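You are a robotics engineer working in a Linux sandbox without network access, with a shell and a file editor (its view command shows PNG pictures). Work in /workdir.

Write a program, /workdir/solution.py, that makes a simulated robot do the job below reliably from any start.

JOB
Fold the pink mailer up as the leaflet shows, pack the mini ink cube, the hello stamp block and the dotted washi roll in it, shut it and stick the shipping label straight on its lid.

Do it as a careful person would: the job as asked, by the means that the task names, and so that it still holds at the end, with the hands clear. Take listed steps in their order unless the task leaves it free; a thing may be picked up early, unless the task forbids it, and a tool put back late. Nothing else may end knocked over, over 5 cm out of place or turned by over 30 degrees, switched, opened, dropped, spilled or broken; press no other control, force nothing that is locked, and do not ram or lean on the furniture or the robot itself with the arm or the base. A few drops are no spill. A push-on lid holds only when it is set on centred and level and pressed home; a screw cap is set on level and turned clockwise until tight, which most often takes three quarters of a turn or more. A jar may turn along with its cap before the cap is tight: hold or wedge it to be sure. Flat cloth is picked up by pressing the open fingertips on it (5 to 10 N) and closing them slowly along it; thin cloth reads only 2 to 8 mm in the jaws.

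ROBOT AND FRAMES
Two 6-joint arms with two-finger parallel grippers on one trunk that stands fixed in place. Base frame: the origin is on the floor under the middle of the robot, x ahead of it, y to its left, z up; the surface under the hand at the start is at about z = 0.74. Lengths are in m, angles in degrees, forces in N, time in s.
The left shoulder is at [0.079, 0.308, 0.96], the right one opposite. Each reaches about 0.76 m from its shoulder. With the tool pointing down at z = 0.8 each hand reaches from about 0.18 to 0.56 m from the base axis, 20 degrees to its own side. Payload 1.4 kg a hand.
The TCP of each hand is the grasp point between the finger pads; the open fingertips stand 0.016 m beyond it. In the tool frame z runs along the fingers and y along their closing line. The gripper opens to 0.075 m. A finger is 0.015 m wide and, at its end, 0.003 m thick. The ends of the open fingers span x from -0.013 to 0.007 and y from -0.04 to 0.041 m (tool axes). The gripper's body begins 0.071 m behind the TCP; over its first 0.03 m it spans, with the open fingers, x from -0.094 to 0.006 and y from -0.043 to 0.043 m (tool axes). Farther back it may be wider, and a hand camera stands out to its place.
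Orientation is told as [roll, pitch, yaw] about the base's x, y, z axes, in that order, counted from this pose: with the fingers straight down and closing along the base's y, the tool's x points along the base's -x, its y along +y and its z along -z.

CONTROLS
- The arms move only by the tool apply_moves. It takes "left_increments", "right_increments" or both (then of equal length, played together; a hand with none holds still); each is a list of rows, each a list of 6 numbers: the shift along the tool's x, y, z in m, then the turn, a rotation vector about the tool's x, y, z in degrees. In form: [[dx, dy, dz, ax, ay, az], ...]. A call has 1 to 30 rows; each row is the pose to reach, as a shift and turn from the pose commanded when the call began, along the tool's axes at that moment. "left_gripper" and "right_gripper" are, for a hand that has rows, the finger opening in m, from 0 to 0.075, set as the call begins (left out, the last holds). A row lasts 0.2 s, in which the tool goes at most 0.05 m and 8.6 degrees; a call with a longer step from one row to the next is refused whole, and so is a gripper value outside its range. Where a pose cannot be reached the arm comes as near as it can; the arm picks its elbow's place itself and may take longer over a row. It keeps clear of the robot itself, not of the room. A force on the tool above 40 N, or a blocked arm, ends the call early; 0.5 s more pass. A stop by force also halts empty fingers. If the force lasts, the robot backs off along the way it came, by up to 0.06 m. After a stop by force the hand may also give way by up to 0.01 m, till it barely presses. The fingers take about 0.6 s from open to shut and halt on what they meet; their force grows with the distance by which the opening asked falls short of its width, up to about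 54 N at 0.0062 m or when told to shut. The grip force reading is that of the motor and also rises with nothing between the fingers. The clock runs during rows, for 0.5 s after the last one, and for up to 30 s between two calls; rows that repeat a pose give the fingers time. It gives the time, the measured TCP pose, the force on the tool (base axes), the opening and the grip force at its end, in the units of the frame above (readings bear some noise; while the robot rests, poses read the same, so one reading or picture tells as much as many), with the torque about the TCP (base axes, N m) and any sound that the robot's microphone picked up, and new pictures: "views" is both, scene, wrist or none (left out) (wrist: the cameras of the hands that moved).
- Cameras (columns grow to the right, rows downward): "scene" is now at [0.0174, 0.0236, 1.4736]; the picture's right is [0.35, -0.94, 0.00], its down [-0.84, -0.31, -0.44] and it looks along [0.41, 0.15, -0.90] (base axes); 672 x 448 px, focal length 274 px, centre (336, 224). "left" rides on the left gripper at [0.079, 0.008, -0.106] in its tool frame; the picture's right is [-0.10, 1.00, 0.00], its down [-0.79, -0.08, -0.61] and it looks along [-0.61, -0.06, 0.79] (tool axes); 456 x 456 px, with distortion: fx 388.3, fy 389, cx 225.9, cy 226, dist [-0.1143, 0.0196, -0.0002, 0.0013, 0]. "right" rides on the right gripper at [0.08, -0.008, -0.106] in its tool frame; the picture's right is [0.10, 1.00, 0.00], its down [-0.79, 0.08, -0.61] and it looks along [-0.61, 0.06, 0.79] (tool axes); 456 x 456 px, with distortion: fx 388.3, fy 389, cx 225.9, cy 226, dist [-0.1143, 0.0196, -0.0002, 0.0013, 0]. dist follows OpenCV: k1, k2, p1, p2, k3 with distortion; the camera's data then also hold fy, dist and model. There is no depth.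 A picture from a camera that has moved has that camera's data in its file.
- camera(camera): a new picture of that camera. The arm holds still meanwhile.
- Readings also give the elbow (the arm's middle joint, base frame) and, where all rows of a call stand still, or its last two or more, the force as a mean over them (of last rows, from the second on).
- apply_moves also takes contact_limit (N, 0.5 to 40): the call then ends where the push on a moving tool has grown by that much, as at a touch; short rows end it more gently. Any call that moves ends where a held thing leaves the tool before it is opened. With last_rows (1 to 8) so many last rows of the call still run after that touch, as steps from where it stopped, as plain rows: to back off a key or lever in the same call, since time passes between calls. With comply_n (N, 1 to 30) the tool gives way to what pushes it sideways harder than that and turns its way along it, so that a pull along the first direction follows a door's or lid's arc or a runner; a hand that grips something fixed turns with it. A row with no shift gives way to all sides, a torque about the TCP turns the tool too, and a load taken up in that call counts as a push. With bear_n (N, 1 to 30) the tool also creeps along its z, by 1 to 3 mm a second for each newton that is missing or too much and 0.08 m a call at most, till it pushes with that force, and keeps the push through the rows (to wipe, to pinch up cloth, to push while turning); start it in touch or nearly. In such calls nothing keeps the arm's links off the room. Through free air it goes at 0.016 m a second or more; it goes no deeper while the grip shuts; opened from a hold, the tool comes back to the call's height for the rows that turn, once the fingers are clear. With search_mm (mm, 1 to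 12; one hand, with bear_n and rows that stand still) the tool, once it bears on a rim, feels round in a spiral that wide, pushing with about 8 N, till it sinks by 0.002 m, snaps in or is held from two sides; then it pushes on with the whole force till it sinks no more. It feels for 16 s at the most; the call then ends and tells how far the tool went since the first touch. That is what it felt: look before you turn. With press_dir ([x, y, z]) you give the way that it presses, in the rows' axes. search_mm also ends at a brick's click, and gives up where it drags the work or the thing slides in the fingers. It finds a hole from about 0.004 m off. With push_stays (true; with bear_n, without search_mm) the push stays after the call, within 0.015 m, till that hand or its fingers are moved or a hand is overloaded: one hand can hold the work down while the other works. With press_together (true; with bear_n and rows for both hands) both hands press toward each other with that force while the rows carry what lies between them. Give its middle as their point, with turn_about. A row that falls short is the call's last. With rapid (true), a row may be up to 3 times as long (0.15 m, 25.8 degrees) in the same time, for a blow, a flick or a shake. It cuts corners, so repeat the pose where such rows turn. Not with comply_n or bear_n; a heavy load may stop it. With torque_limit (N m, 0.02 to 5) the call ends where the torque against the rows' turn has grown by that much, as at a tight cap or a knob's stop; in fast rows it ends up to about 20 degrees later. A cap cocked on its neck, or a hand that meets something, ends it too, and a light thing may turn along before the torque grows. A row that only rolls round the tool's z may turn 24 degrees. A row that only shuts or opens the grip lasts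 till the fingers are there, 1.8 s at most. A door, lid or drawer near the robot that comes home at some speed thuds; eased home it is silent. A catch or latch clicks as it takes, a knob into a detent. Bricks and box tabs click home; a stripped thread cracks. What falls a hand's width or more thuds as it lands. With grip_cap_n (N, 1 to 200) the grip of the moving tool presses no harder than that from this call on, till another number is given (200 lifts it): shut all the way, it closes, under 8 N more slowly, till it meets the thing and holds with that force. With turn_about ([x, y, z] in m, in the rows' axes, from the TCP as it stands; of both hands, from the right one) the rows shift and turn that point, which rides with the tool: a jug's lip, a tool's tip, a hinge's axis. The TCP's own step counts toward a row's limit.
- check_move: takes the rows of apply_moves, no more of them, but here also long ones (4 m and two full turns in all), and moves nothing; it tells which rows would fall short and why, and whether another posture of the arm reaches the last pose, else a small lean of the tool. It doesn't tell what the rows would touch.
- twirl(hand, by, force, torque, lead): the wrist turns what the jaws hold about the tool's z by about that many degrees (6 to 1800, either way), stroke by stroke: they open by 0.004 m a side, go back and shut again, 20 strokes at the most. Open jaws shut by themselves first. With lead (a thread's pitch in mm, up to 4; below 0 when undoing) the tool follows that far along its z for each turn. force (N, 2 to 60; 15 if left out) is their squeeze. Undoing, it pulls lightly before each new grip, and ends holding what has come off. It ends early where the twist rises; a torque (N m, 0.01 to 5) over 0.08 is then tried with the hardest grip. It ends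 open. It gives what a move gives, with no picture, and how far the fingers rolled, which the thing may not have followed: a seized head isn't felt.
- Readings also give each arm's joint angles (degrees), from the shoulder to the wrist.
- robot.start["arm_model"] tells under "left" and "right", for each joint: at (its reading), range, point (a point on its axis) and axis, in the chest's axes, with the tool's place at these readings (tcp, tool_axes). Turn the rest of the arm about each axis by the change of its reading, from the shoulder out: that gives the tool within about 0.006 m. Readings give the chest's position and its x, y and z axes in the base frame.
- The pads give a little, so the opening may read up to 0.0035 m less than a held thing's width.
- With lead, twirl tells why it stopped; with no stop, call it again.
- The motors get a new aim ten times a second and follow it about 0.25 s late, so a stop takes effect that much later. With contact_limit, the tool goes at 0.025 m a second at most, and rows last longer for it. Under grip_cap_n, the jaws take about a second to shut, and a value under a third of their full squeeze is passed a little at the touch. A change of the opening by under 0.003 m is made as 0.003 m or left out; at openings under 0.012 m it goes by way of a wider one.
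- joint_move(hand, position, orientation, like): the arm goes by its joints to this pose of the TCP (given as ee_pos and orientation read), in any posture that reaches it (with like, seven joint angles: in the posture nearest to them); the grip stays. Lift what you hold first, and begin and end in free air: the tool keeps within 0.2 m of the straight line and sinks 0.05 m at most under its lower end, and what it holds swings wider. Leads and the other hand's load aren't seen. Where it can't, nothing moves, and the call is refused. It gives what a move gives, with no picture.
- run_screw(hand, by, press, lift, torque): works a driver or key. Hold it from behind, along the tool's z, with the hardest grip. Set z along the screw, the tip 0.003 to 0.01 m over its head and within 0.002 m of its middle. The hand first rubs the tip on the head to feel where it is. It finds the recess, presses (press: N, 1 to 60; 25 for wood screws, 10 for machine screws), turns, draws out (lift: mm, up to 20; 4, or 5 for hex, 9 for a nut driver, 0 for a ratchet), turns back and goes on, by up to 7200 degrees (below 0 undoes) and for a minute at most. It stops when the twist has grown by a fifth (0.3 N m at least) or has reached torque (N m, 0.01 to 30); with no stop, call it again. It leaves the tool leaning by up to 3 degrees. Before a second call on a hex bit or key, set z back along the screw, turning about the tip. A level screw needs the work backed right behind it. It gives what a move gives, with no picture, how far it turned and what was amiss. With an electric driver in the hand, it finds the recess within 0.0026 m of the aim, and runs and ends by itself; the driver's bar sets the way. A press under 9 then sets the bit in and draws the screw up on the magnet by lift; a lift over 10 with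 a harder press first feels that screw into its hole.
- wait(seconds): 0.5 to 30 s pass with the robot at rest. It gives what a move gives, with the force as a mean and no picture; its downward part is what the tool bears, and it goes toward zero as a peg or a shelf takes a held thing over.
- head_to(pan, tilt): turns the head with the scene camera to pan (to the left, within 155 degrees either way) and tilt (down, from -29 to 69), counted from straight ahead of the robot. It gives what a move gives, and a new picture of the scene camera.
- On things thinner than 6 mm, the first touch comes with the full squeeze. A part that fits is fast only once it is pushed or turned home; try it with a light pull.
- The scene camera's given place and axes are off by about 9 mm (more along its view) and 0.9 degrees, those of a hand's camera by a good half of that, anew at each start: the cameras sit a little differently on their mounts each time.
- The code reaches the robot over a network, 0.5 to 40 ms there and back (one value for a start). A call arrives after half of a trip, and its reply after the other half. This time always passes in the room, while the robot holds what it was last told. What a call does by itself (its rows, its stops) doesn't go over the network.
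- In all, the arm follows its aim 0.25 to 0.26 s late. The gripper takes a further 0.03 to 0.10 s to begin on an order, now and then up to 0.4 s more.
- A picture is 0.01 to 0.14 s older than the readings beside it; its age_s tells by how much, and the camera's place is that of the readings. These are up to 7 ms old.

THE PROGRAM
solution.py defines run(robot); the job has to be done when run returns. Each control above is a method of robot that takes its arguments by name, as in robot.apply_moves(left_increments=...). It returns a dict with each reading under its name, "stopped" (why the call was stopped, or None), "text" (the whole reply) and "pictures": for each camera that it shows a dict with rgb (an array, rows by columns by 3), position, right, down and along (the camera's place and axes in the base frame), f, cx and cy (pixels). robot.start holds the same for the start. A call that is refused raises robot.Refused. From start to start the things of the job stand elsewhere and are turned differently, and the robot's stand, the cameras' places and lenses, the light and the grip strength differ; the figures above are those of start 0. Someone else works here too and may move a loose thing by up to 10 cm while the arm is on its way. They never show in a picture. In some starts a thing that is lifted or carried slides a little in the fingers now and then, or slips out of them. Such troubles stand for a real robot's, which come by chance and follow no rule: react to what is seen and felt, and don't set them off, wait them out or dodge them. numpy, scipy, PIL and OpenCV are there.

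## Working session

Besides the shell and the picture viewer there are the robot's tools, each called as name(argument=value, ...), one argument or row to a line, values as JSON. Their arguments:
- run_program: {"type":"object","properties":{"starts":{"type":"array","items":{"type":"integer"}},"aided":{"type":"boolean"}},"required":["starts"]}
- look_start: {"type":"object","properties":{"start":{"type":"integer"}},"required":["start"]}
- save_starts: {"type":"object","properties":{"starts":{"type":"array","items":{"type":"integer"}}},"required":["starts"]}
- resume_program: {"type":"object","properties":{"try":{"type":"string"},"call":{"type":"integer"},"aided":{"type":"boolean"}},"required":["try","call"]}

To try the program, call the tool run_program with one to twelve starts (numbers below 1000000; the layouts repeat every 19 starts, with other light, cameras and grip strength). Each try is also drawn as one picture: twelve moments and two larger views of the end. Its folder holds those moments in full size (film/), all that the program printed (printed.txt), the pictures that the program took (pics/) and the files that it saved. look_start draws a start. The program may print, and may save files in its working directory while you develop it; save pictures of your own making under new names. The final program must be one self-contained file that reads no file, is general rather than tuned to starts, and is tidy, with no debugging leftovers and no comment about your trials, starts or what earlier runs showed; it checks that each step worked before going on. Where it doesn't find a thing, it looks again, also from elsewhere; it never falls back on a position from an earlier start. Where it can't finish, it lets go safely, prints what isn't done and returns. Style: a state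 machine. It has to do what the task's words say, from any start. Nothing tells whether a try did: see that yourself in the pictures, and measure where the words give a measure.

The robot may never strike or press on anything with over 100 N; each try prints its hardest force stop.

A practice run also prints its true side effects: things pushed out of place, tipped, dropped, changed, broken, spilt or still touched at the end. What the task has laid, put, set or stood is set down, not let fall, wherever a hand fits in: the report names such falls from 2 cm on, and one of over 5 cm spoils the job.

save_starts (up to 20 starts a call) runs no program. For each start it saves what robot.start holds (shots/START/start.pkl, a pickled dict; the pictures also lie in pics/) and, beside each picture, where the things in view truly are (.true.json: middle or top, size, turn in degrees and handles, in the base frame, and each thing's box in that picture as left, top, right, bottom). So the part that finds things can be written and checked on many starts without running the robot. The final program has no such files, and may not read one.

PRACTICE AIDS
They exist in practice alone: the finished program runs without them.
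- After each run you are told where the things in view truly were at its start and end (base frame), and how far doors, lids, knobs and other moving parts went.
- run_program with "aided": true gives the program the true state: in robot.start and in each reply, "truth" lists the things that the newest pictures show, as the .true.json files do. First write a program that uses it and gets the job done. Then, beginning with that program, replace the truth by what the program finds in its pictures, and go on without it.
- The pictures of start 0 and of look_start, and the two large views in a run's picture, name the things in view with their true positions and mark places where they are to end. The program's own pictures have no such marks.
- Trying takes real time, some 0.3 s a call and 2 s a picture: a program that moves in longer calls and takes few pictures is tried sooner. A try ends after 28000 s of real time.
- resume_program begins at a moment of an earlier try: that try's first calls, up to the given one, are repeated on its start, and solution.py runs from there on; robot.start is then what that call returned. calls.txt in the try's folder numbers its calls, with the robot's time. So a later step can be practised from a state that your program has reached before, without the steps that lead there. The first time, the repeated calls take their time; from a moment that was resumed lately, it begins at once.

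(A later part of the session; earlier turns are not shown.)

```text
start 19048: the program ran to its end; ended at 1275 s after 865 calls; force stops 0; side effects: none; picture: runs/135_start19048/film.png
truly, at the start (base frame, m): pink mailer middle [0.254, -0.219, 0.75], turned -132.0 degrees; mini ink cube middle [0.367, 0.056, 0.758], turned -145.0 degrees; pink mailer inside top [0.257, -0.221, 0.752], turned -132.0 degrees; hello stamp block middle [0.507, -0.019, 0.758], turned 69.0 degrees; dotted washi roll middle [0.536, -0.205, 0.757], turned -79.0 degrees; shipping label middle [0.038, -0.501, 0.824], turned -135.0 degrees; pink mailer left front ear middle [0.265, -0.091, 0.75], turned to -0.0 degrees (shut 90.0, open 0.0); pink mailer left wall top middle [0.347, -0.114, 0.75], turned to -0.0 degrees (shut 90.0, open 0.0); pink mailer left inner wall middle [0.366, -0.092, 0.75], turned to -0.0 degrees (shut 90.0, open 0.0); pink mailer left outer wall middle [0.327, -0.136, 0.75], turned to 0.0 degrees (shut 90.0, open 0.0); pink mailer right back ear middle [0.243, -0.346, 0.75], turned to 0.0 degrees (shut 90.0, open 0.0); green project mat middle [0.251, -0.269, 0.744], turned -135.0 degrees; pink mailer front wall middle [0.196, -0.167, 0.75], turned to 0.0 degrees (shut 90.0, open 0.0); pink mailer back wall middle [0.313, -0.271, 0.75], turned to -0.0 degrees (shut 90.0, open 0.0); pink mailer right outer wall middle [0.181, -0.301, 0.75], turned to 0.0 degrees (shut 90.0, open 0.0); pink mailer right lid wing middle [0.31, -0.39, 0.75], turned to 0.0 degrees (shut 90.0, open 0.0)
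truly, at the end (base frame, m): shipping label middle [0.392, -0.103, 0.803], turned -89.0 degrees; mailer leaflet middle [0.481, -0.504, 0.873], turned -135.0 degrees; label feeder middle [0.07, -0.534, 0.786], turned -135.0 degrees; green project mat middle [0.252, -0.269, 0.744], turned -135.0 degrees; pink mailer left wall top middle [0.39, -0.004, 0.803], turned to 91.7 degrees (shut 90.0, open 0.0); pink mailer right wall top middle [0.393, -0.164, 0.804], turned to 85.4 degrees (shut 90.0, open 0.0); pink mailer right outer wall middle [0.393, -0.167, 0.777], turned to 89.5 degrees (shut 90.0, open 0.0); pink mailer right inner wall middle [0.393, -0.16, 0.778], turned to 93.8 degrees (shut 90.0, open 0.0); pink mailer front wall middle [0.339, -0.085, 0.777], turned to 89.3 degrees (shut 90.0, open 0.0); pink mailer lid middle [0.392, -0.084, 0.801], turned to 91.5 degrees (shut 90.0, open 0.0); pink mailer tuck flap middle [0.342, -0.085, 0.776], turned to 88.0 degrees (shut 90.0, open 0.0); pink mailer back wall middle [0.442, -0.083, 0.777], turned to 91.2 degrees (shut 90.0, open 0.0); wrapped notelet pack middle [0.191, -0.842, 0.755], turned -142.0 degrees
truly, parts that move: pink mailer left front ear turns from 90 (shut) to 0 (open) degrees: -0 at the start, -0 to 155.4 on the way, 89.4 at the end; pink mailer left wall top turns from 90 (shut) to 0 (open) degrees: -0 at the start, -0.2 to 98.6 on the way, 91.7 at the end; pink mailer left inner wall turns from 90 (shut) to 0 (open) degrees: -0 at the start, -0 to 110.9 on the way, 87.5 at the end; pink mailer left outer wall turns from 90 (shut) to 0 (open) degrees: 0 at the start, 0 to 90.5 on the way, 89.5 at the end; pink mailer right back ear turns from 90 (shut) to 0 (open) degrees: 0 at the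 start, -16.6 to 154.1 on the way, 89.4 at the end; pink mailer front wall turns from 90 (shut) to 0 (open) degrees: 0 at the start, 0 to 91.3 on the way, 89.3 at the end; pink mailer back wall turns from 90 (shut) to 0 (open) degrees: -0 at the start, -0 to 143.7 on the way, 91.2 at the end; pink mailer right outer wall turns from 90 (shut) to 0 (open) degrees: 0 at the start, 0 to 90.5 on the way, 89.5 at the end
The mailer is folded, packed, shut and labelled.

start 19022: the program ran to its end; ended at 1103 s after 777 calls; force stops 0; side effects: none; picture: runs/135_start19022/film.png
truly, at the start (base frame, m): pink mailer middle [0.244, 0.058, 0.75], turned -89.0 degrees; mini ink cube middle [0.448, 0.404, 0.758], turned -136.0 degrees; pink mailer inside top [0.248, 0.058, 0.752], turned -89.0 degrees; hello stamp block middle [0.343, 0.413, 0.758], turned -12.0 degrees; dotted washi roll middle [0.476, 0.325, 0.757], turned -48.0 degrees; shipping label middle [0.339, -0.256, 0.824], turned -89.0 degrees; pink mailer right outer wall middle [0.246, -0.052, 0.75], turned to 0.0 degrees (shut 90.0, open 0.0); pink mailer right back ear middle [0.322, -0.044, 0.75], turned to 0.0 degrees (shut 90.0, open 0.0); pink mailer right wall top middle [0.246, -0.082, 0.75], turned to -0.0 degrees (shut 90.0, open 0.0); pink mailer back wall middle [0.322, 0.059, 0.75], turned to -0.0 degrees (shut 90.0, open 0.0); green project mat middle [0.319, 0.059, 0.744], turned -89.0 degrees; pink mailer right inner wall middle [0.247, -0.111, 0.75], turned to -0.0 degrees (shut 90.0, open 0.0); pink mailer front wall middle [0.167, 0.057, 0.75], turned to 0.0 degrees (shut 90.0, open 0.0); pink mailer right lid wing middle [0.401, -0.031, 0.75], turned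 to 0.0 degrees (shut 90.0, open 0.0); pink mailer lid middle [0.399, 0.06, 0.75], turned to -0.0 degrees (shut 90.0, open 0.0); pink mailer left inner wall middle [0.242, 0.226, 0.75], turned to -0.0 degrees (shut 90.0, open 0.0)
truly, at the end (base frame, m): shipping label middle [0.35, 0.086, 0.803], turned -88.0 degrees; label feeder middle [0.385, -0.255, 0.786], turned -89.0 degrees; pink mailer left wall top middle [0.348, 0.185, 0.803], turned to 94.2 degrees (shut 90.0, open 0.0); pink mailer left inner wall middle [0.348, 0.181, 0.777], turned to 85.0 degrees (shut 90.0, open 0.0); pink mailer lid middle [0.351, 0.105, 0.801], turned to 91.4 degrees (shut 90.0, open 0.0); pink mailer front wall middle [0.298, 0.103, 0.777], turned to 89.2 degrees (shut 90.0, open 0.0); pink mailer tuck flap middle [0.301, 0.103, 0.776], turned to 88.1 degrees (shut 90.0, open 0.0); pink mailer back wall middle [0.401, 0.106, 0.777], turned to 91.3 degrees (shut 90.0, open 0.0)
truly, parts that move: pink mailer right outer wall turns from 90 (shut) to 0 (open) degrees: 0 at the start, 0 to 90.5 on the way, 89.5 at the end; pink mailer right back ear turns from 90 (shut) to 0 (open) degrees: 0 at the start, -9.4 to 154.9 on the way, 90 at the end; pink mailer right wall top turns from 90 (shut) to 0 (open) degrees: -0 at the start, -0.2 to 98.6 on the way, 90.1 at the end; pink mailer back wall turns from 90 (shut) to 0 (open) degrees: -0 at the start, -0 to 146.6 on the way, 91.3 at the end; pink mailer right inner wall turns from 90 (shut) to 0 (open) degrees: -0 at the start, -0 to 110.1 on the way, 89.2 at the end; pink mailer front wall turns from 90 (shut) to 0 (open) degrees: 0 at the start, 0 to 91.3 on the way, 89.2 at the end; pink mailer right lid wing turns from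 90 (shut) to 0 (open) degrees: 0 at the start, 0 to 159.4 on the way, 94.7 at the end; pink mailer lid turns from 90 (shut) to 0 (open) degrees: -0 at the start, -9.2 to 91.5 on the way, 91.4 at the end
The mailer is folded, packed, shut and labelled.

start 19026: the program ran to its end; ended at 1236 s after 847 calls; force stops 0; side effects: none; picture: runs/135_start19026/film.png
truly, at the start (base frame, m): pink mailer middle [0.256, 0.02, 0.75], turned -90.0 degrees; mini ink cube middle [0.497, 0.242, 0.758], turned 91.0 degrees; pink mailer inside top [0.26, 0.02, 0.752], turned -90.0 degrees; hello stamp block middle [0.347, 0.23, 0.758], turned -2.0 degrees; dotted washi roll middle [0.482, 0.121, 0.757], turned -74.0 degrees; shipping label middle [0.344, -0.296, 0.824], turned -90.0 degrees; pink mailer right back ear middle [0.332, -0.083, 0.75], turned to 0.0 degrees (shut 90.0, open 0.0); pink mailer right outer wall middle [0.255, -0.09, 0.75], turned to 0.0 degrees (shut 90.0, open 0.0); pink mailer right wall top middle [0.255, -0.12, 0.75], turned to -0.0 degrees (shut 90.0, open 0.0); pink mailer right inner wall middle [0.254, -0.149, 0.75], turned to -0.0 degrees (shut 90.0, open 0.0); pink mailer right lid wing middle [0.41, -0.072, 0.75], turned to 0.0 degrees (shut 90.0, open 0.0); pink mailer back wall middle [0.334, 0.019, 0.75], turned to -0.0 degrees (shut 90.0, open 0.0); green project mat middle [0.331, 0.019, 0.744], turned -90.0 degrees; pink mailer left inner wall middle [0.257, 0.189, 0.75], turned to -0.0 degrees (shut 90.0, open 0.0); pink mailer left wall top middle [0.257, 0.16, 0.75], turned to -0.0 degrees (shut 90.0, open 0.0); pink mailer right front ear middle [0.178, -0.082, 0.75], turned to -0.0 degrees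 (shut 90.0, open 0.0)
truly, at the end (base frame, m): shipping label middle [0.374, 0.015, 0.803], turned -91.0 degrees; label feeder middle [0.389, -0.296, 0.786], turned -90.0 degrees; pink mailer left wall top middle [0.374, 0.115, 0.804], turned to 86.3 degrees (shut 90.0, open 0.0); pink mailer left outer wall middle [0.374, 0.118, 0.777], turned to 89.5 degrees (shut 90.0, open 0.0); pink mailer left inner wall middle [0.373, 0.111, 0.778], turned to 92.9 degrees (shut 90.0, open 0.0); pink mailer right wall top middle [0.368, -0.046, 0.804], turned to 86.8 degrees (shut 90.0, open 0.0); pink mailer right outer wall middle [0.368, -0.049, 0.777], turned to 89.5 degrees (shut 90.0, open 0.0); pink mailer right inner wall middle [0.369, -0.042, 0.778], turned to 92.4 degrees (shut 90.0, open 0.0)
truly, parts that move: pink mailer right back ear turns from 90 (shut) to 0 (open) degrees: 0 at the start, -7.6 to 153.1 on the way, 90.1 at the end; pink mailer right outer wall turns from 90 (shut) to 0 (open) degrees: 0 at the start, 0 to 90.5 on the way, 89.5 at the end; pink mailer right wall top turns from 90 (shut) to 0 (open) degrees: -0 at the start, -0.3 to 99.3 on the way, 86.8 at the end; pink mailer right inner wall turns from 90 (shut) to 0 (open) degrees: -0 at the start, -0 to 110 on the way, 92.4 at the end; pink mailer right lid wing turns from 90 (shut) to 0 (open) degrees: 0 at the start, 0 to 158 on the way, 93.8 at the end; pink mailer back wall turns from 90 (shut) to 0 (open) degrees: -0 at the start, -0 to 145.5 on the way, 91.2 at the end; pink mailer left inner wall turns from 90 (shut) to 0 (open) degrees: -0 at the start, -0 to 110 on the way, 92.9 at the end; pink mailer left wall top turns from 90 (shut) to 0 (open) degrees: -0 at the start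, -0 to 98.2 on the way, 86.3 at the end
pack: the ink cube has been moved
The mailer is folded, packed, shut and labelled.

start 19030: the program ran to its end; ended at 1141 s after 775 calls; force stops 0; side effects: none; picture: runs/135_start19030/film.png
truly, at the start (base frame, m): pink mailer middle [0.319, -0.081, 0.75], turned -97.0 degrees; mini ink cube middle [0.203, 0.204, 0.758], turned -34.0 degrees; pink mailer inside top [0.323, -0.081, 0.752], turned -97.0 degrees; hello stamp block middle [0.421, 0.188, 0.758], turned 83.0 degrees; dotted washi roll middle [0.3, 0.301, 0.757], turned 8.0 degrees; shipping label middle [0.381, -0.309, 0.824], turned -92.0 degrees; pink mailer right outer wall middle [0.306, -0.19, 0.75], turned to 0.0 degrees (shut 90.0, open 0.0); pink mailer back wall middle [0.397, -0.09, 0.75], turned to -0.0 degrees (shut 90.0, open 0.0); pink mailer front wall middle [0.242, -0.071, 0.75], turned to 0.0 degrees (shut 90.0, open 0.0); pink mailer right back ear middle [0.383, -0.191, 0.75], turned to 0.0 degrees (shut 90.0, open 0.0); pink mailer right wall top middle [0.302, -0.219, 0.75], turned to -0.0 degrees (shut 90.0, open 0.0); pink mailer right front ear middle [0.231, -0.173, 0.75], turned to -0.0 degrees (shut 90.0, open 0.0); pink mailer left inner wall middle [0.34, 0.087, 0.75], turned to -0.0 degrees (shut 90.0, open 0.0); pink mailer right inner wall middle [0.299, -0.248, 0.75], turned to -0.0 degrees (shut 90.0, open 0.0); pink mailer left wall top middle [0.336, 0.058, 0.75], turned to -0.0 degrees (shut 90.0, open 0.0); green project mat middle [0.374, 0.007, 0.744], turned -92.0 degrees
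truly, at the end (base frame, m): shipping label middle [0.362, -0.006, 0.803], turned -90.0 degrees; label feeder middle [0.426, -0.31, 0.786], turned -92.0 degrees; pink mailer left wall top middle [0.364, 0.097, 0.804], turned to 90.4 degrees (shut 90.0, open 0.0); pink mailer left inner wall middle [0.364, 0.093, 0.778], turned to 88.8 degrees (shut 90.0, open 0.0); pink mailer right wall top middle [0.364, -0.064, 0.804], turned to 84.2 degrees (shut 90.0, open 0.0); pink mailer right outer wall middle [0.364, -0.067, 0.777], turned to 89.5 degrees (shut 90.0, open 0.0); pink mailer right inner wall middle [0.364, -0.06, 0.778], turned to 95.0 degrees (shut 90.0, open 0.0)
truly, parts that move: pink mailer right outer wall turns from 90 (shut) to 0 (open) degrees: 0 at the start, 0 to 90.5 on the way, 89.5 at the end; pink mailer back wall turns from 90 (shut) to 0 (open) degrees: -0 at the start, -0 to 146.1 on the way, 91.2 at the end; pink mailer front wall turns from 90 (shut) to 0 (open) degrees: 0 at the start, 0 to 91.3 on the way, 89.3 at the end; pink mailer right back ear turns from 90 (shut) to 0 (open) degrees: 0 at the start, -8.2 to 156.4 on the way, 89.5 at the end; pink mailer right wall top turns from 90 (shut) to 0 (open) degrees: -0 at the start, -0.2 to 98.7 on the way, 84.2 at the end; pink mailer right front ear turns from 90 (shut) to 0 (open) degrees: -0 at the start, -0 to 156.6 on the way, 89.5 at the end; pink mailer left inner wall turns from 90 (shut) to 0 (open) degrees: -0 at the start, -0 to 110.2 on the way, 88.8 at the end; pink mailer right inner wall turns from 90 (shut) to 0 (open) degrees: -0 at the start, -0 to 109.7 on the way, 95 at the end
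pack: a move was cut short (left hand out of reach: row 1 (row 1: the arm would meet the robot's body; short by 0.007 m and 0.0 degrees))
The mailer is folded, packed, shut and labelled.

start 19032: the program ran to its end; ended at 1039 s after 731 calls; force stops 1, the hardest at 40 N; side effects: none; picture: runs/135_start19032/film.png
truly, at the start (base frame, m): pink mailer middle [0.279, 0.04, 0.75], turned -86.0 degrees; mini ink cube middle [0.271, 0.296, 0.758], turned -9.0 degrees; pink mailer inside top [0.283, 0.04, 0.752], turned -86.0 degrees; hello stamp block middle [0.264, 0.374, 0.758], turned 89.0 degrees; dotted washi roll middle [0.369, 0.25, 0.757], turned 78.0 degrees; shipping label middle [0.337, -0.306, 0.824], turned -90.0 degrees; pink mailer right outer wall middle [0.288, -0.07, 0.75], turned to 0.0 degrees (shut 90.0, open 0.0); green project mat middle [0.322, 0.009, 0.744], turned -90.0 degrees; pink mailer front wall middle [0.202, 0.034, 0.75], turned to 0.0 degrees (shut 90.0, open 0.0); pink mailer right front ear middle [0.211, -0.068, 0.75], turned to -0.0 degrees (shut 90.0, open 0.0); pink mailer right wall top middle [0.29, -0.099, 0.75], turned to -0.0 degrees (shut 90.0, open 0.0); pink mailer back wall middle [0.357, 0.046, 0.75], turned to -0.0 degrees (shut 90.0, open 0.0); pink mailer right back ear middle [0.363, -0.056, 0.75], turned to 0.0 degrees (shut 90.0, open 0.0); pink mailer right inner wall middle [0.292, -0.128, 0.75], turned to -0.0 degrees (shut 90.0, open 0.0); pink mailer left inner wall middle [0.266, 0.208, 0.75], turned to -0.0 degrees (shut 90.0, open 0.0); pink mailer left outer wall middle [0.27, 0.15, 0.75], turned to 0.0 degrees (shut 90.0, open 0.0)
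truly, at the end (base frame, m): shipping label middle [0.265, -0.396, 0.923], turned 167.0 degrees; label feeder middle [0.383, -0.306, 0.786], turned -90.0 degrees; pink mailer left wall top middle [0.364, 0.099, 0.804], turned to 90.2 degrees (shut 90.0, open 0.0); pink mailer left outer wall middle [0.364, 0.103, 0.777], turned to 89.5 degrees (shut 90.0, open 0.0); pink mailer left inner wall middle [0.364, 0.095, 0.778], turned to 89.1 degrees (shut 90.0, open 0.0); pink mailer left lid wing middle [0.365, 0.09, 0.782], turned to 94.0 degrees (shut 90.0, open 0.0); pink mailer right wall top middle [0.361, -0.061, 0.804], turned to 88.0 degrees (shut 90.0, open 0.0); pink mailer right outer wall middle [0.361, -0.064, 0.777], turned to 89.5 degrees (shut 90.0, open 0.0); pink mailer right inner wall middle [0.361, -0.057, 0.778], turned to 91.2 degrees (shut 90.0, open 0.0)
truly, parts that move: pink mailer right outer wall turns from 90 (shut) to 0 (open) degrees: 0 at the start, 0 to 90.5 on the way, 89.5 at the end; pink mailer front wall turns from 90 (shut) to 0 (open) degrees: 0 at the start, 0 to 91.3 on the way, 89.3 at the end; pink mailer right front ear turns from 90 (shut) to 0 (open) degrees: -0 at the start, -0 to 156.1 on the way, 89.5 at the end; pink mailer right wall top turns from 90 (shut) to 0 (open) degrees: -0 at the start, -0.2 to 98.5 on the way, 88 at the end; pink mailer back wall turns from 90 (shut) to 0 (open) degrees: -0 at the start, -0 to 146.8 on the way, 91 at the end; pink mailer right back ear turns from 90 (shut) to 0 (open) degrees: 0 at the start, -9.9 to 156.2 on the way, 89.8 at the end; pink mailer right inner wall turns from 90 (shut) to 0 (open) degrees: -0 at the start, -0 to 110.2 on the way, 91.2 at the end; pink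 mailer left inner wall turns from 90 (shut) to 0 (open) degrees: -0 at the start, -0 to 110.5 on the way, 89.1 at the end
take_label: a move was cut short (stopped in row 1 (right hand): the force on the tool passed its limit at 40 N (the readings are from after the stop); the commanded pose is now the measured one)
take_label: the label is not on its feeder
take_label: the label is not on its feeder
take_label: the label is not on its feeder
take_label: the label is not on its feeder
take_label: the label is not on its feeder
Not done: sticking the label on

start 19067: the program ran to its end; ended at 1274 s after 862 calls; force stops 0; side effects: none; picture: runs/135_start19067/film.png
truly, at the start (base frame, m): pink mailer middle [0.254, -0.219, 0.75], turned -132.0 degrees; mini ink cube middle [0.367, 0.056, 0.758], turned -145.0 degrees; pink mailer inside top [0.257, -0.221, 0.752], turned -132.0 degrees; hello stamp block middle [0.507, -0.019, 0.758], turned 69.0 degrees; dotted washi roll middle [0.536, -0.205, 0.757], turned -79.0 degrees; shipping label middle [0.038, -0.501, 0.824], turned -135.0 degrees; pink mailer right lid wing middle [0.309, -0.39, 0.75], turned to 0.0 degrees (shut 90.0, open 0.0); pink mailer left front ear middle [0.265, -0.091, 0.75], turned to -0.0 degrees (shut 90.0, open 0.0); mailer leaflet middle [0.481, -0.501, 0.873], turned -135.0 degrees; pink mailer lid middle [0.37, -0.321, 0.75], turned to -0.0 degrees (shut 90.0, open 0.0); pink mailer right back ear middle [0.243, -0.346, 0.75], turned to 0.0 degrees (shut 90.0, open 0.0); pink mailer tuck flap middle [0.424, -0.37, 0.75], turned to -0.0 degrees (shut 90.0, open 0.0); pink mailer left wall top middle [0.347, -0.114, 0.75], turned to -0.0 degrees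 (shut 90.0, open 0.0); pink mailer left inner wall middle [0.366, -0.093, 0.75], turned to -0.0 degrees (shut 90.0, open 0.0); pink mailer left outer wall middle [0.327, -0.136, 0.75], turned to 0.0 degrees (shut 90.0, open 0.0); pink mailer back wall middle [0.313, -0.271, 0.75], turned to -0.0 degrees (shut 90.0, open 0.0)
truly, at the end (base frame, m): shipping label middle [0.384, -0.097, 0.803], turned -94.0 degrees; mailer leaflet middle [0.481, -0.502, 0.873], turned -135.0 degrees; label feeder middle [0.07, -0.534, 0.786], turned -135.0 degrees; green project mat middle [0.251, -0.269, 0.744], turned -135.0 degrees; pink mailer left wall top middle [0.392, 0.003, 0.803], turned to 94.1 degrees (shut 90.0, open 0.0); pink mailer left outer wall middle [0.392, 0.006, 0.777], turned to 89.5 degrees (shut 90.0, open 0.0); pink mailer left inner wall middle [0.392, -0.001, 0.777], turned to 85.1 degrees (shut 90.0, open 0.0); pink mailer right wall top middle [0.386, -0.158, 0.804], turned to 86.4 degrees (shut 90.0, open 0.0); pink mailer right outer wall middle [0.386, -0.161, 0.777], turned to 89.5 degrees (shut 90.0, open 0.0); pink mailer right inner wall middle [0.386, -0.154, 0.778], turned to 92.8 degrees (shut 90.0, open 0.0); pink mailer front wall middle [0.337, -0.076, 0.777], turned to 89.3 degrees (shut 90.0, open 0.0); pink mailer tuck flap middle [0.34, -0.076, 0.776], turned to 88.0 degrees (shut 90.0, open 0.0); pink mailer lid middle [0.389, -0.078, 0.801], turned to 91.4 degrees (shut 90.0, open 0.0); pink mailer back wall middle [0.44, -0.079, 0.777], turned to 91.2 degrees (shut 90.0, open 0.0)
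truly, parts that move: pink mailer right lid wing turns from 90 (shut) to 0 (open) degrees: 0 at the start, 0 to 157.7 on the way, 93.2 at the end; pink mailer left front ear turns from 90 (shut) to 0 (open) degrees: -0 at the start, -0 to 157.3 on the way, 89.8 at the end; pink mailer lid turns from 90 (shut) to 0 (open) degrees: -0 at the start, -8.8 to 91.5 on the way, 91.4 at the end; pink mailer right back ear turns from 90 (shut) to 0 (open) degrees: 0 at the start, -23.8 to 153 on the way, 89.4 at the end; pink mailer tuck flap turns from 90 (shut) to 0 (open) degrees: -0 at the start, -1.3 to 113.9 on the way, 88 at the end; pink mailer left wall top turns from 90 (shut) to 0 (open) degrees: -0 at the start, -0.3 to 99.4 on the way, 94.1 at the end; pink mailer left inner wall turns from 90 (shut) to 0 (open) degrees: -0 at the start, -0 to 110.8 on the way, 85.1 at the end; pink mailer left outer wall turns from 90 (shut) to 0 (open) degrees: 0 at the start, 0 to 90.6 on the way, 89.5 at the end
survey: a move was cut short (stopped in row 18 (left hand): the arm was blocked; the commanded pose is now the measured one)
pack: a move was cut short (right hand out of reach: row 1 (row 1: the arm would meet the robot's body; short by 0.006 m and 1.0 degrees))
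The mailer is folded, packed, shut and labelled.

start 19036: the program ran to its end; ended at 1087 s after 742 calls; force stops 0; side effects: none; picture: runs/135_start19036/film.png
truly, at the start (base frame, m): pink mailer middle [0.356, 0.047, 0.75], turned -38.0 degrees; mini ink cube middle [0.216, 0.363, 0.758], turned 49.0 degrees; pink mailer inside top [0.359, 0.05, 0.752], turned -38.0 degrees; hello stamp block middle [0.359, 0.422, 0.758], turned 49.0 degrees; dotted washi roll middle [0.475, 0.342, 0.757], turned 177.0 degrees; shipping label middle [0.385, -0.231, 0.824], turned -90.0 degrees; pink mailer front wall middle [0.308, -0.014, 0.75], turned to 0.0 degrees (shut 90.0, open 0.0); pink mailer left lid wing middle [0.38, 0.226, 0.75], turned to 0.0 degrees (shut 90.0, open 0.0); pink mailer left front ear middle [0.229, 0.05, 0.75], turned to -0.0 degrees (shut 90.0, open 0.0); pink mailer left back ear middle [0.323, 0.171, 0.75], turned to 0.0 degrees (shut 90.0, open 0.0); pink mailer right front ear middle [0.39, -0.076, 0.75], turned to -0.0 degrees (shut 90.0, open 0.0); pink mailer left outer wall middle [0.27, 0.115, 0.75], turned to 0.0 degrees (shut 90.0, open 0.0); green project mat middle [0.367, 0.084, 0.744], turned -90.0 degrees; pink mailer left wall top middle [0.246, 0.133, 0.75], turned to -0.0 degrees (shut 90.0, open 0.0); pink mailer right outer wall middle [0.443, -0.02, 0.75], turned to 0.0 degrees (shut 90.0, open 0.0); pink mailer left inner wall middle [0.223, 0.151, 0.75], turned to -0.0 degrees (shut 90.0, open 0.0)
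truly, at the end (base frame, m): shipping label middle [0.361, 0.064, 0.803], turned -88.0 degrees; label feeder middle [0.43, -0.231, 0.786], turned -90.0 degrees; pink mailer left wall top middle [0.361, 0.164, 0.803], turned to 93.7 degrees (shut 90.0, open 0.0); pink mailer left outer wall middle [0.361, 0.167, 0.777], turned to 89.5 degrees (shut 90.0, open 0.0); pink mailer left inner wall middle [0.361, 0.16, 0.777], turned to 85.5 degrees (shut 90.0, open 0.0); pink mailer lid middle [0.362, 0.084, 0.801], turned to 91.5 degrees (shut 90.0, open 0.0); pink mailer front wall middle [0.31, 0.083, 0.777], turned to 89.3 degrees (shut 90.0, open 0.0); pink mailer tuck flap middle [0.313, 0.083, 0.776], turned to 88.0 degrees (shut 90.0, open 0.0); pink mailer right wall top middle [0.363, 0.004, 0.804], turned to 87.9 degrees (shut 90.0, open 0.0); pink mailer right outer wall middle [0.363, 0.0, 0.777], turned to 89.5 degrees (shut 90.0, open 0.0); pink mailer right inner wall middle [0.363, 0.007, 0.778], turned to 91.3 degrees (shut 90.0, open 0.0); pink mailer back wall middle [0.413, 0.084, 0.777], turned to 91.2 degrees (shut 90.0, open 0.0); green project mat middle [0.367, 0.084, 0.744], turned -90.0 degrees
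truly, parts that move: pink mailer front wall turns from 90 (shut) to 0 (open) degrees: 0 at the start, 0 to 91.4 on the way, 89.3 at the end; pink mailer left lid wing turns from 90 (shut) to 0 (open) degrees: 0 at the start, 0 to 158.8 on the way, 94.3 at the end; pink mailer left front ear turns from 90 (shut) to 0 (open) degrees: -0 at the start, -0 to 148 on the way, 89.4 at the end; pink mailer left back ear turns from 90 (shut) to 0 (open) degrees: 0 at the start, -23.3 to 153.3 on the way, 89.4 at the end; pink mailer right front ear turns from 90 (shut) to 0 (open) degrees: -0 at the start, -0 to 155.1 on the way, 89.5 at the end; pink mailer left outer wall turns from 90 (shut) to 0 (open) degrees: 0 at the start, 0 to 90.5 on the way, 89.5 at the end; pink mailer left wall top turns from 90 (shut) to 0 (open) degrees: -0 at the start, -0 to 98.6 on the way, 93.7 at the end; pink mailer right outer wall turns from 90 (shut) to 0 (open) degrees: 0 at the start, 0 to 90.5 on the way, 89.5 at the end
The mailer is folded, packed, shut and labelled.

start 19037: the program ran to its end; ended at 1135 s after 783 calls; force stops 0; side effects: none; picture: runs/135_start19037/film.png
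truly, at the start (base frame, m): pink mailer middle [0.47, 0.014, 0.75], turned -100.0 degrees; mini ink cube middle [0.478, 0.261, 0.758], turned -173.0 degrees; pink mailer inside top [0.474, 0.013, 0.752], turned -100.0 degrees; hello stamp block middle [0.599, 0.241, 0.758], turned -39.0 degrees; dotted washi roll middle [0.341, 0.332, 0.757], turned 127.0 degrees; shipping label middle [0.537, -0.295, 0.824], turned -90.0 degrees; pink mailer right front ear middle [0.376, -0.073, 0.75], turned to -0.0 degrees (shut 90.0, open 0.0); pink mailer right wall top middle [0.445, -0.124, 0.75], turned to -0.0 degrees (shut 90.0, open 0.0); pink mailer right outer wall middle [0.45, -0.094, 0.75], turned to 0.0 degrees (shut 90.0, open 0.0); pink mailer right inner wall middle [0.439, -0.152, 0.75], turned to -0.0 degrees (shut 90.0, open 0.0); pink mailer left front ear middle [0.413, 0.128, 0.75], turned to -0.0 degrees (shut 90.0, open 0.0); pink mailer front wall middle [0.394, 0.028, 0.75], turned to 0.0 degrees (shut 90.0, open 0.0); pink mailer left inner wall middle [0.501, 0.18, 0.75], turned to -0.0 degrees (shut 90.0, open 0.0); pink mailer left wall top middle [0.495, 0.151, 0.75], turned to -0.0 degrees (shut 90.0, open 0.0); pink mailer left outer wall middle [0.49, 0.122, 0.75], turned to 0.0 degrees (shut 90.0, open 0.0); pink mailer right back ear middle [0.527, -0.101, 0.75], turned to 0.0 degrees (shut 90.0, open 0.0)
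truly, at the end (base frame, m): shipping label middle [0.401, -0.001, 0.803], turned -87.0 degrees; label feeder middle [0.582, -0.295, 0.786], turned -90.0 degrees; pink mailer left wall top middle [0.395, 0.1, 0.803], turned to 93.8 degrees (shut 90.0, open 0.0); pink mailer left inner wall middle [0.396, 0.096, 0.777], turned to 85.4 degrees (shut 90.0, open 0.0); pink mailer right wall top middle [0.402, -0.06, 0.804], turned to 86.7 degrees (shut 90.0, open 0.0); pink mailer right outer wall middle [0.403, -0.063, 0.777], turned to 89.5 degrees (shut 90.0, open 0.0); pink mailer right inner wall middle [0.402, -0.056, 0.778], turned to 92.5 degrees (shut 90.0, open 0.0)
truly, parts that move: pink mailer right front ear turns from 90 (shut) to 0 (open) degrees: -0 at the start, -0 to 158.1 on the way, 89.4 at the end; pink mailer right wall top turns from 90 (shut) to 0 (open) degrees: -0 at the start, -0.2 to 98.4 on the way, 86.7 at the end; pink mailer right outer wall turns from 90 (shut) to 0 (open) degrees: 0 at the start, 0 to 90.5 on the way, 89.5 at the end; pink mailer right inner wall turns from 90 (shut) to 0 (open) degrees: -0 at the start, -0 to 109.9 on the way, 92.5 at the end; pink mailer left front ear turns from 90 (shut) to 0 (open) degrees: -0 at the start, -0 to 151.8 on the way, 89.4 at the end; pink mailer front wall turns from 90 (shut) to 0 (open) degrees: 0 at the start, 0 to 91.3 on the way, 89.3 at the end; pink mailer left inner wall turns from 90 (shut) to 0 (open) degrees: -0 at the start, -0 to 110.4 on the way, 85.4 at the end; pink mailer left wall top turns from 90 (shut) to 0 (open) degrees: -0 at the start, -0 to 97.1 on the way, 93.8 at the end
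The mailer is folded, packed, shut and labelled.

start 19024: the program ran to its end; ended at 1146 s after 790 calls; force stops 0; side effects: none; picture: runs/135_start19024/film.png
truly, at the start (base frame, m): pink mailer middle [0.287, -0.031, 0.75], turned -90.0 degrees; mini ink cube middle [0.496, 0.133, 0.758], turned -40.0 degrees; pink mailer inside top [0.291, -0.031, 0.752], turned -90.0 degrees; hello stamp block middle [0.27, 0.34, 0.758], turned 53.0 degrees; dotted washi roll middle [0.304, 0.22, 0.757], turned 138.0 degrees; shipping label middle [0.378, -0.345, 0.824], turned -90.0 degrees; pink mailer front wall middle [0.209, -0.031, 0.75], turned to 0.0 degrees (shut 90.0, open 0.0); pink mailer right outer wall middle [0.287, -0.141, 0.75], turned to 0.0 degrees (shut 90.0, open 0.0); pink mailer left inner wall middle [0.287, 0.138, 0.75], turned to -0.0 degrees (shut 90.0, open 0.0); pink mailer right front ear middle [0.211, -0.133, 0.75], turned to -0.0 degrees (shut 90.0, open 0.0); pink mailer back wall middle [0.365, -0.03, 0.75], turned to -0.0 degrees (shut 90.0, open 0.0); pink mailer left wall top middle [0.287, 0.109, 0.75], turned to -0.0 degrees (shut 90.0, open 0.0); green project mat middle [0.362, -0.03, 0.744], turned -90.0 degrees; pink mailer right wall top middle [0.287, -0.17, 0.75], turned to -0.0 degrees (shut 90.0, open 0.0); pink mailer right back ear middle [0.364, -0.133, 0.75], turned to 0.0 degrees (shut 90.0, open 0.0); pink mailer left back ear middle [0.363, 0.072, 0.75], turned to 0.0 degrees (shut 90.0, open 0.0)
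truly, at the end (base frame, m): shipping label middle [0.37, -0.051, 0.803], turned -89.0 degrees; label feeder middle [0.424, -0.345, 0.786], turned -90.0 degrees; pink mailer right wall top middle [0.371, -0.108, 0.804], turned to 88.0 degrees (shut 90.0, open 0.0); pink mailer right outer wall middle [0.371, -0.111, 0.777], turned to 89.5 degrees (shut 90.0, open 0.0); pink mailer left wall top middle [0.373, 0.052, 0.804], turned to 85.7 degrees (shut 90.0, open 0.0); pink mailer right inner wall middle [0.371, -0.104, 0.778], turned to 91.2 degrees (shut 90.0, open 0.0); pink mailer left inner wall middle [0.373, 0.049, 0.778], turned to 93.5 degrees (shut 90.0, open 0.0)
truly, parts that move: pink mailer front wall turns from 90 (shut) to 0 (open) degrees: 0 at the start, 0 to 91.3 on the way, 89.3 at the end; pink mailer right outer wall turns from 90 (shut) to 0 (open) degrees: 0 at the start, -0.1 to 90.5 on the way, 89.5 at the end; pink mailer left inner wall turns from 90 (shut) to 0 (open) degrees: -0 at the start, -0 to 110.5 on the way, 93.5 at the end; pink mailer right front ear turns from 90 (shut) to 0 (open) degrees: -0 at the start, -0 to 155 on the way, 89.4 at the end; pink mailer back wall turns from 90 (shut) to 0 (open) degrees: -0 at the start, -0 to 146.3 on the way, 91.2 at the end; pink mailer left wall top turns from 90 (shut) to 0 (open) degrees: -0 at the start, -0 to 99.1 on the way, 85.7 at the end; pink mailer right wall top turns from 90 (shut) to 0 (open) degrees: -0 at the start, -0.2 to 99.3 on the way, 88 at the end; pink mailer right back ear turns from 90 (shut) to 0 (open) degrees: 0 at the start, -8.5 to 154.9 on the way, 90 at the end
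The mailer is folded, packed, shut and labelled.
```

```bash
cd /workdir && ls && ls runs | tail -15 && cat runs/135_start19032/printed.txt | tail -30 && tail -60 runs/135_start19032/calls.txt | cut -c1-220
```

```text
dev
old
pics
runs
shots
solution.py
src
start0
tmp
132_start19016
132_start19018
134_start19018
135_start19019
135_start19021
135_start19022
135_start19024
135_start19026
135_start19029
135_start19030
135_start19032
135_start19036
135_start19037
135_start19048
135_start19067
take_label: a move was cut short (stopped in row 1 (right hand): the force on the tool passed its limit at 40 N (the readings are from after the stop); the commanded pose is now the measured one)
take_label: the label is not on its feeder
take_label: the label is not on its feeder
take_label: the label is not on its feeder
take_label: the label is not on its feeder
take_label: the label is not on its feeder
Not done: sticking the label on
672 969.1 s camera
673 969.1 s camera
674 969.1 s camera
675 970.4 s apply_moves
676 971.3 s apply_moves
677 972.5 s apply_moves
678 973.3 s joint_move
679 978.2 s apply_moves
680 978.2 s camera
681 982.0 s apply_moves
682 982.7 s apply_moves
683 983.4 s apply_moves
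684 984.4 s apply_moves
685 986.1 s apply_moves
686 986.8 s apply_moves
687 988.0 s apply_moves
688 988.7 s apply_moves
689 990.5 s apply_moves
690 991.2 s apply_moves
691 992.0 s joint_move
692 993.1 s apply_moves
693 993.9 s joint_move
694 995.0 s apply_moves
695 995.0 s camera
696 997.8 s apply_moves
697 998.5 s apply_moves
698 999.3 s joint_move
699 1000.4 s apply_moves
700 1001.2 s joint_move
701 1002.3 s apply_moves
702 1002.3 s camera
703 1005.3 s apply_moves
704 1006.0 s apply_moves
705 1006.7 s joint_move
706 1007.9 s apply_moves
707 1008.6 s joint_move
708 1009.8 s apply_moves
709 1009.8 s camera
710 1012.6 s apply_moves
711 1013.3 s apply_moves
712 1014.1 s joint_move
713 1015.2 s apply_moves
714 1016.0 s joint_move
715 1017.1 s apply_moves
716 1017.1 s camera
717 1019.9 s apply_moves
718 1020.6 s apply_moves
719 1021.4 s joint_move
720 1022.5 s apply_moves
721 1023.2 s joint_move
722 1024.4 s apply_moves
723 1024.4 s camera
724 1027.2 s apply_moves
725 1028.0 s apply_moves
726 1028.7 s apply_moves
727 1029.4 s apply_moves
728 1030.2 s joint_move
729 1034.1 s apply_moves
730 1034.9 s joint_move
731 1039.0 s apply_moves
```

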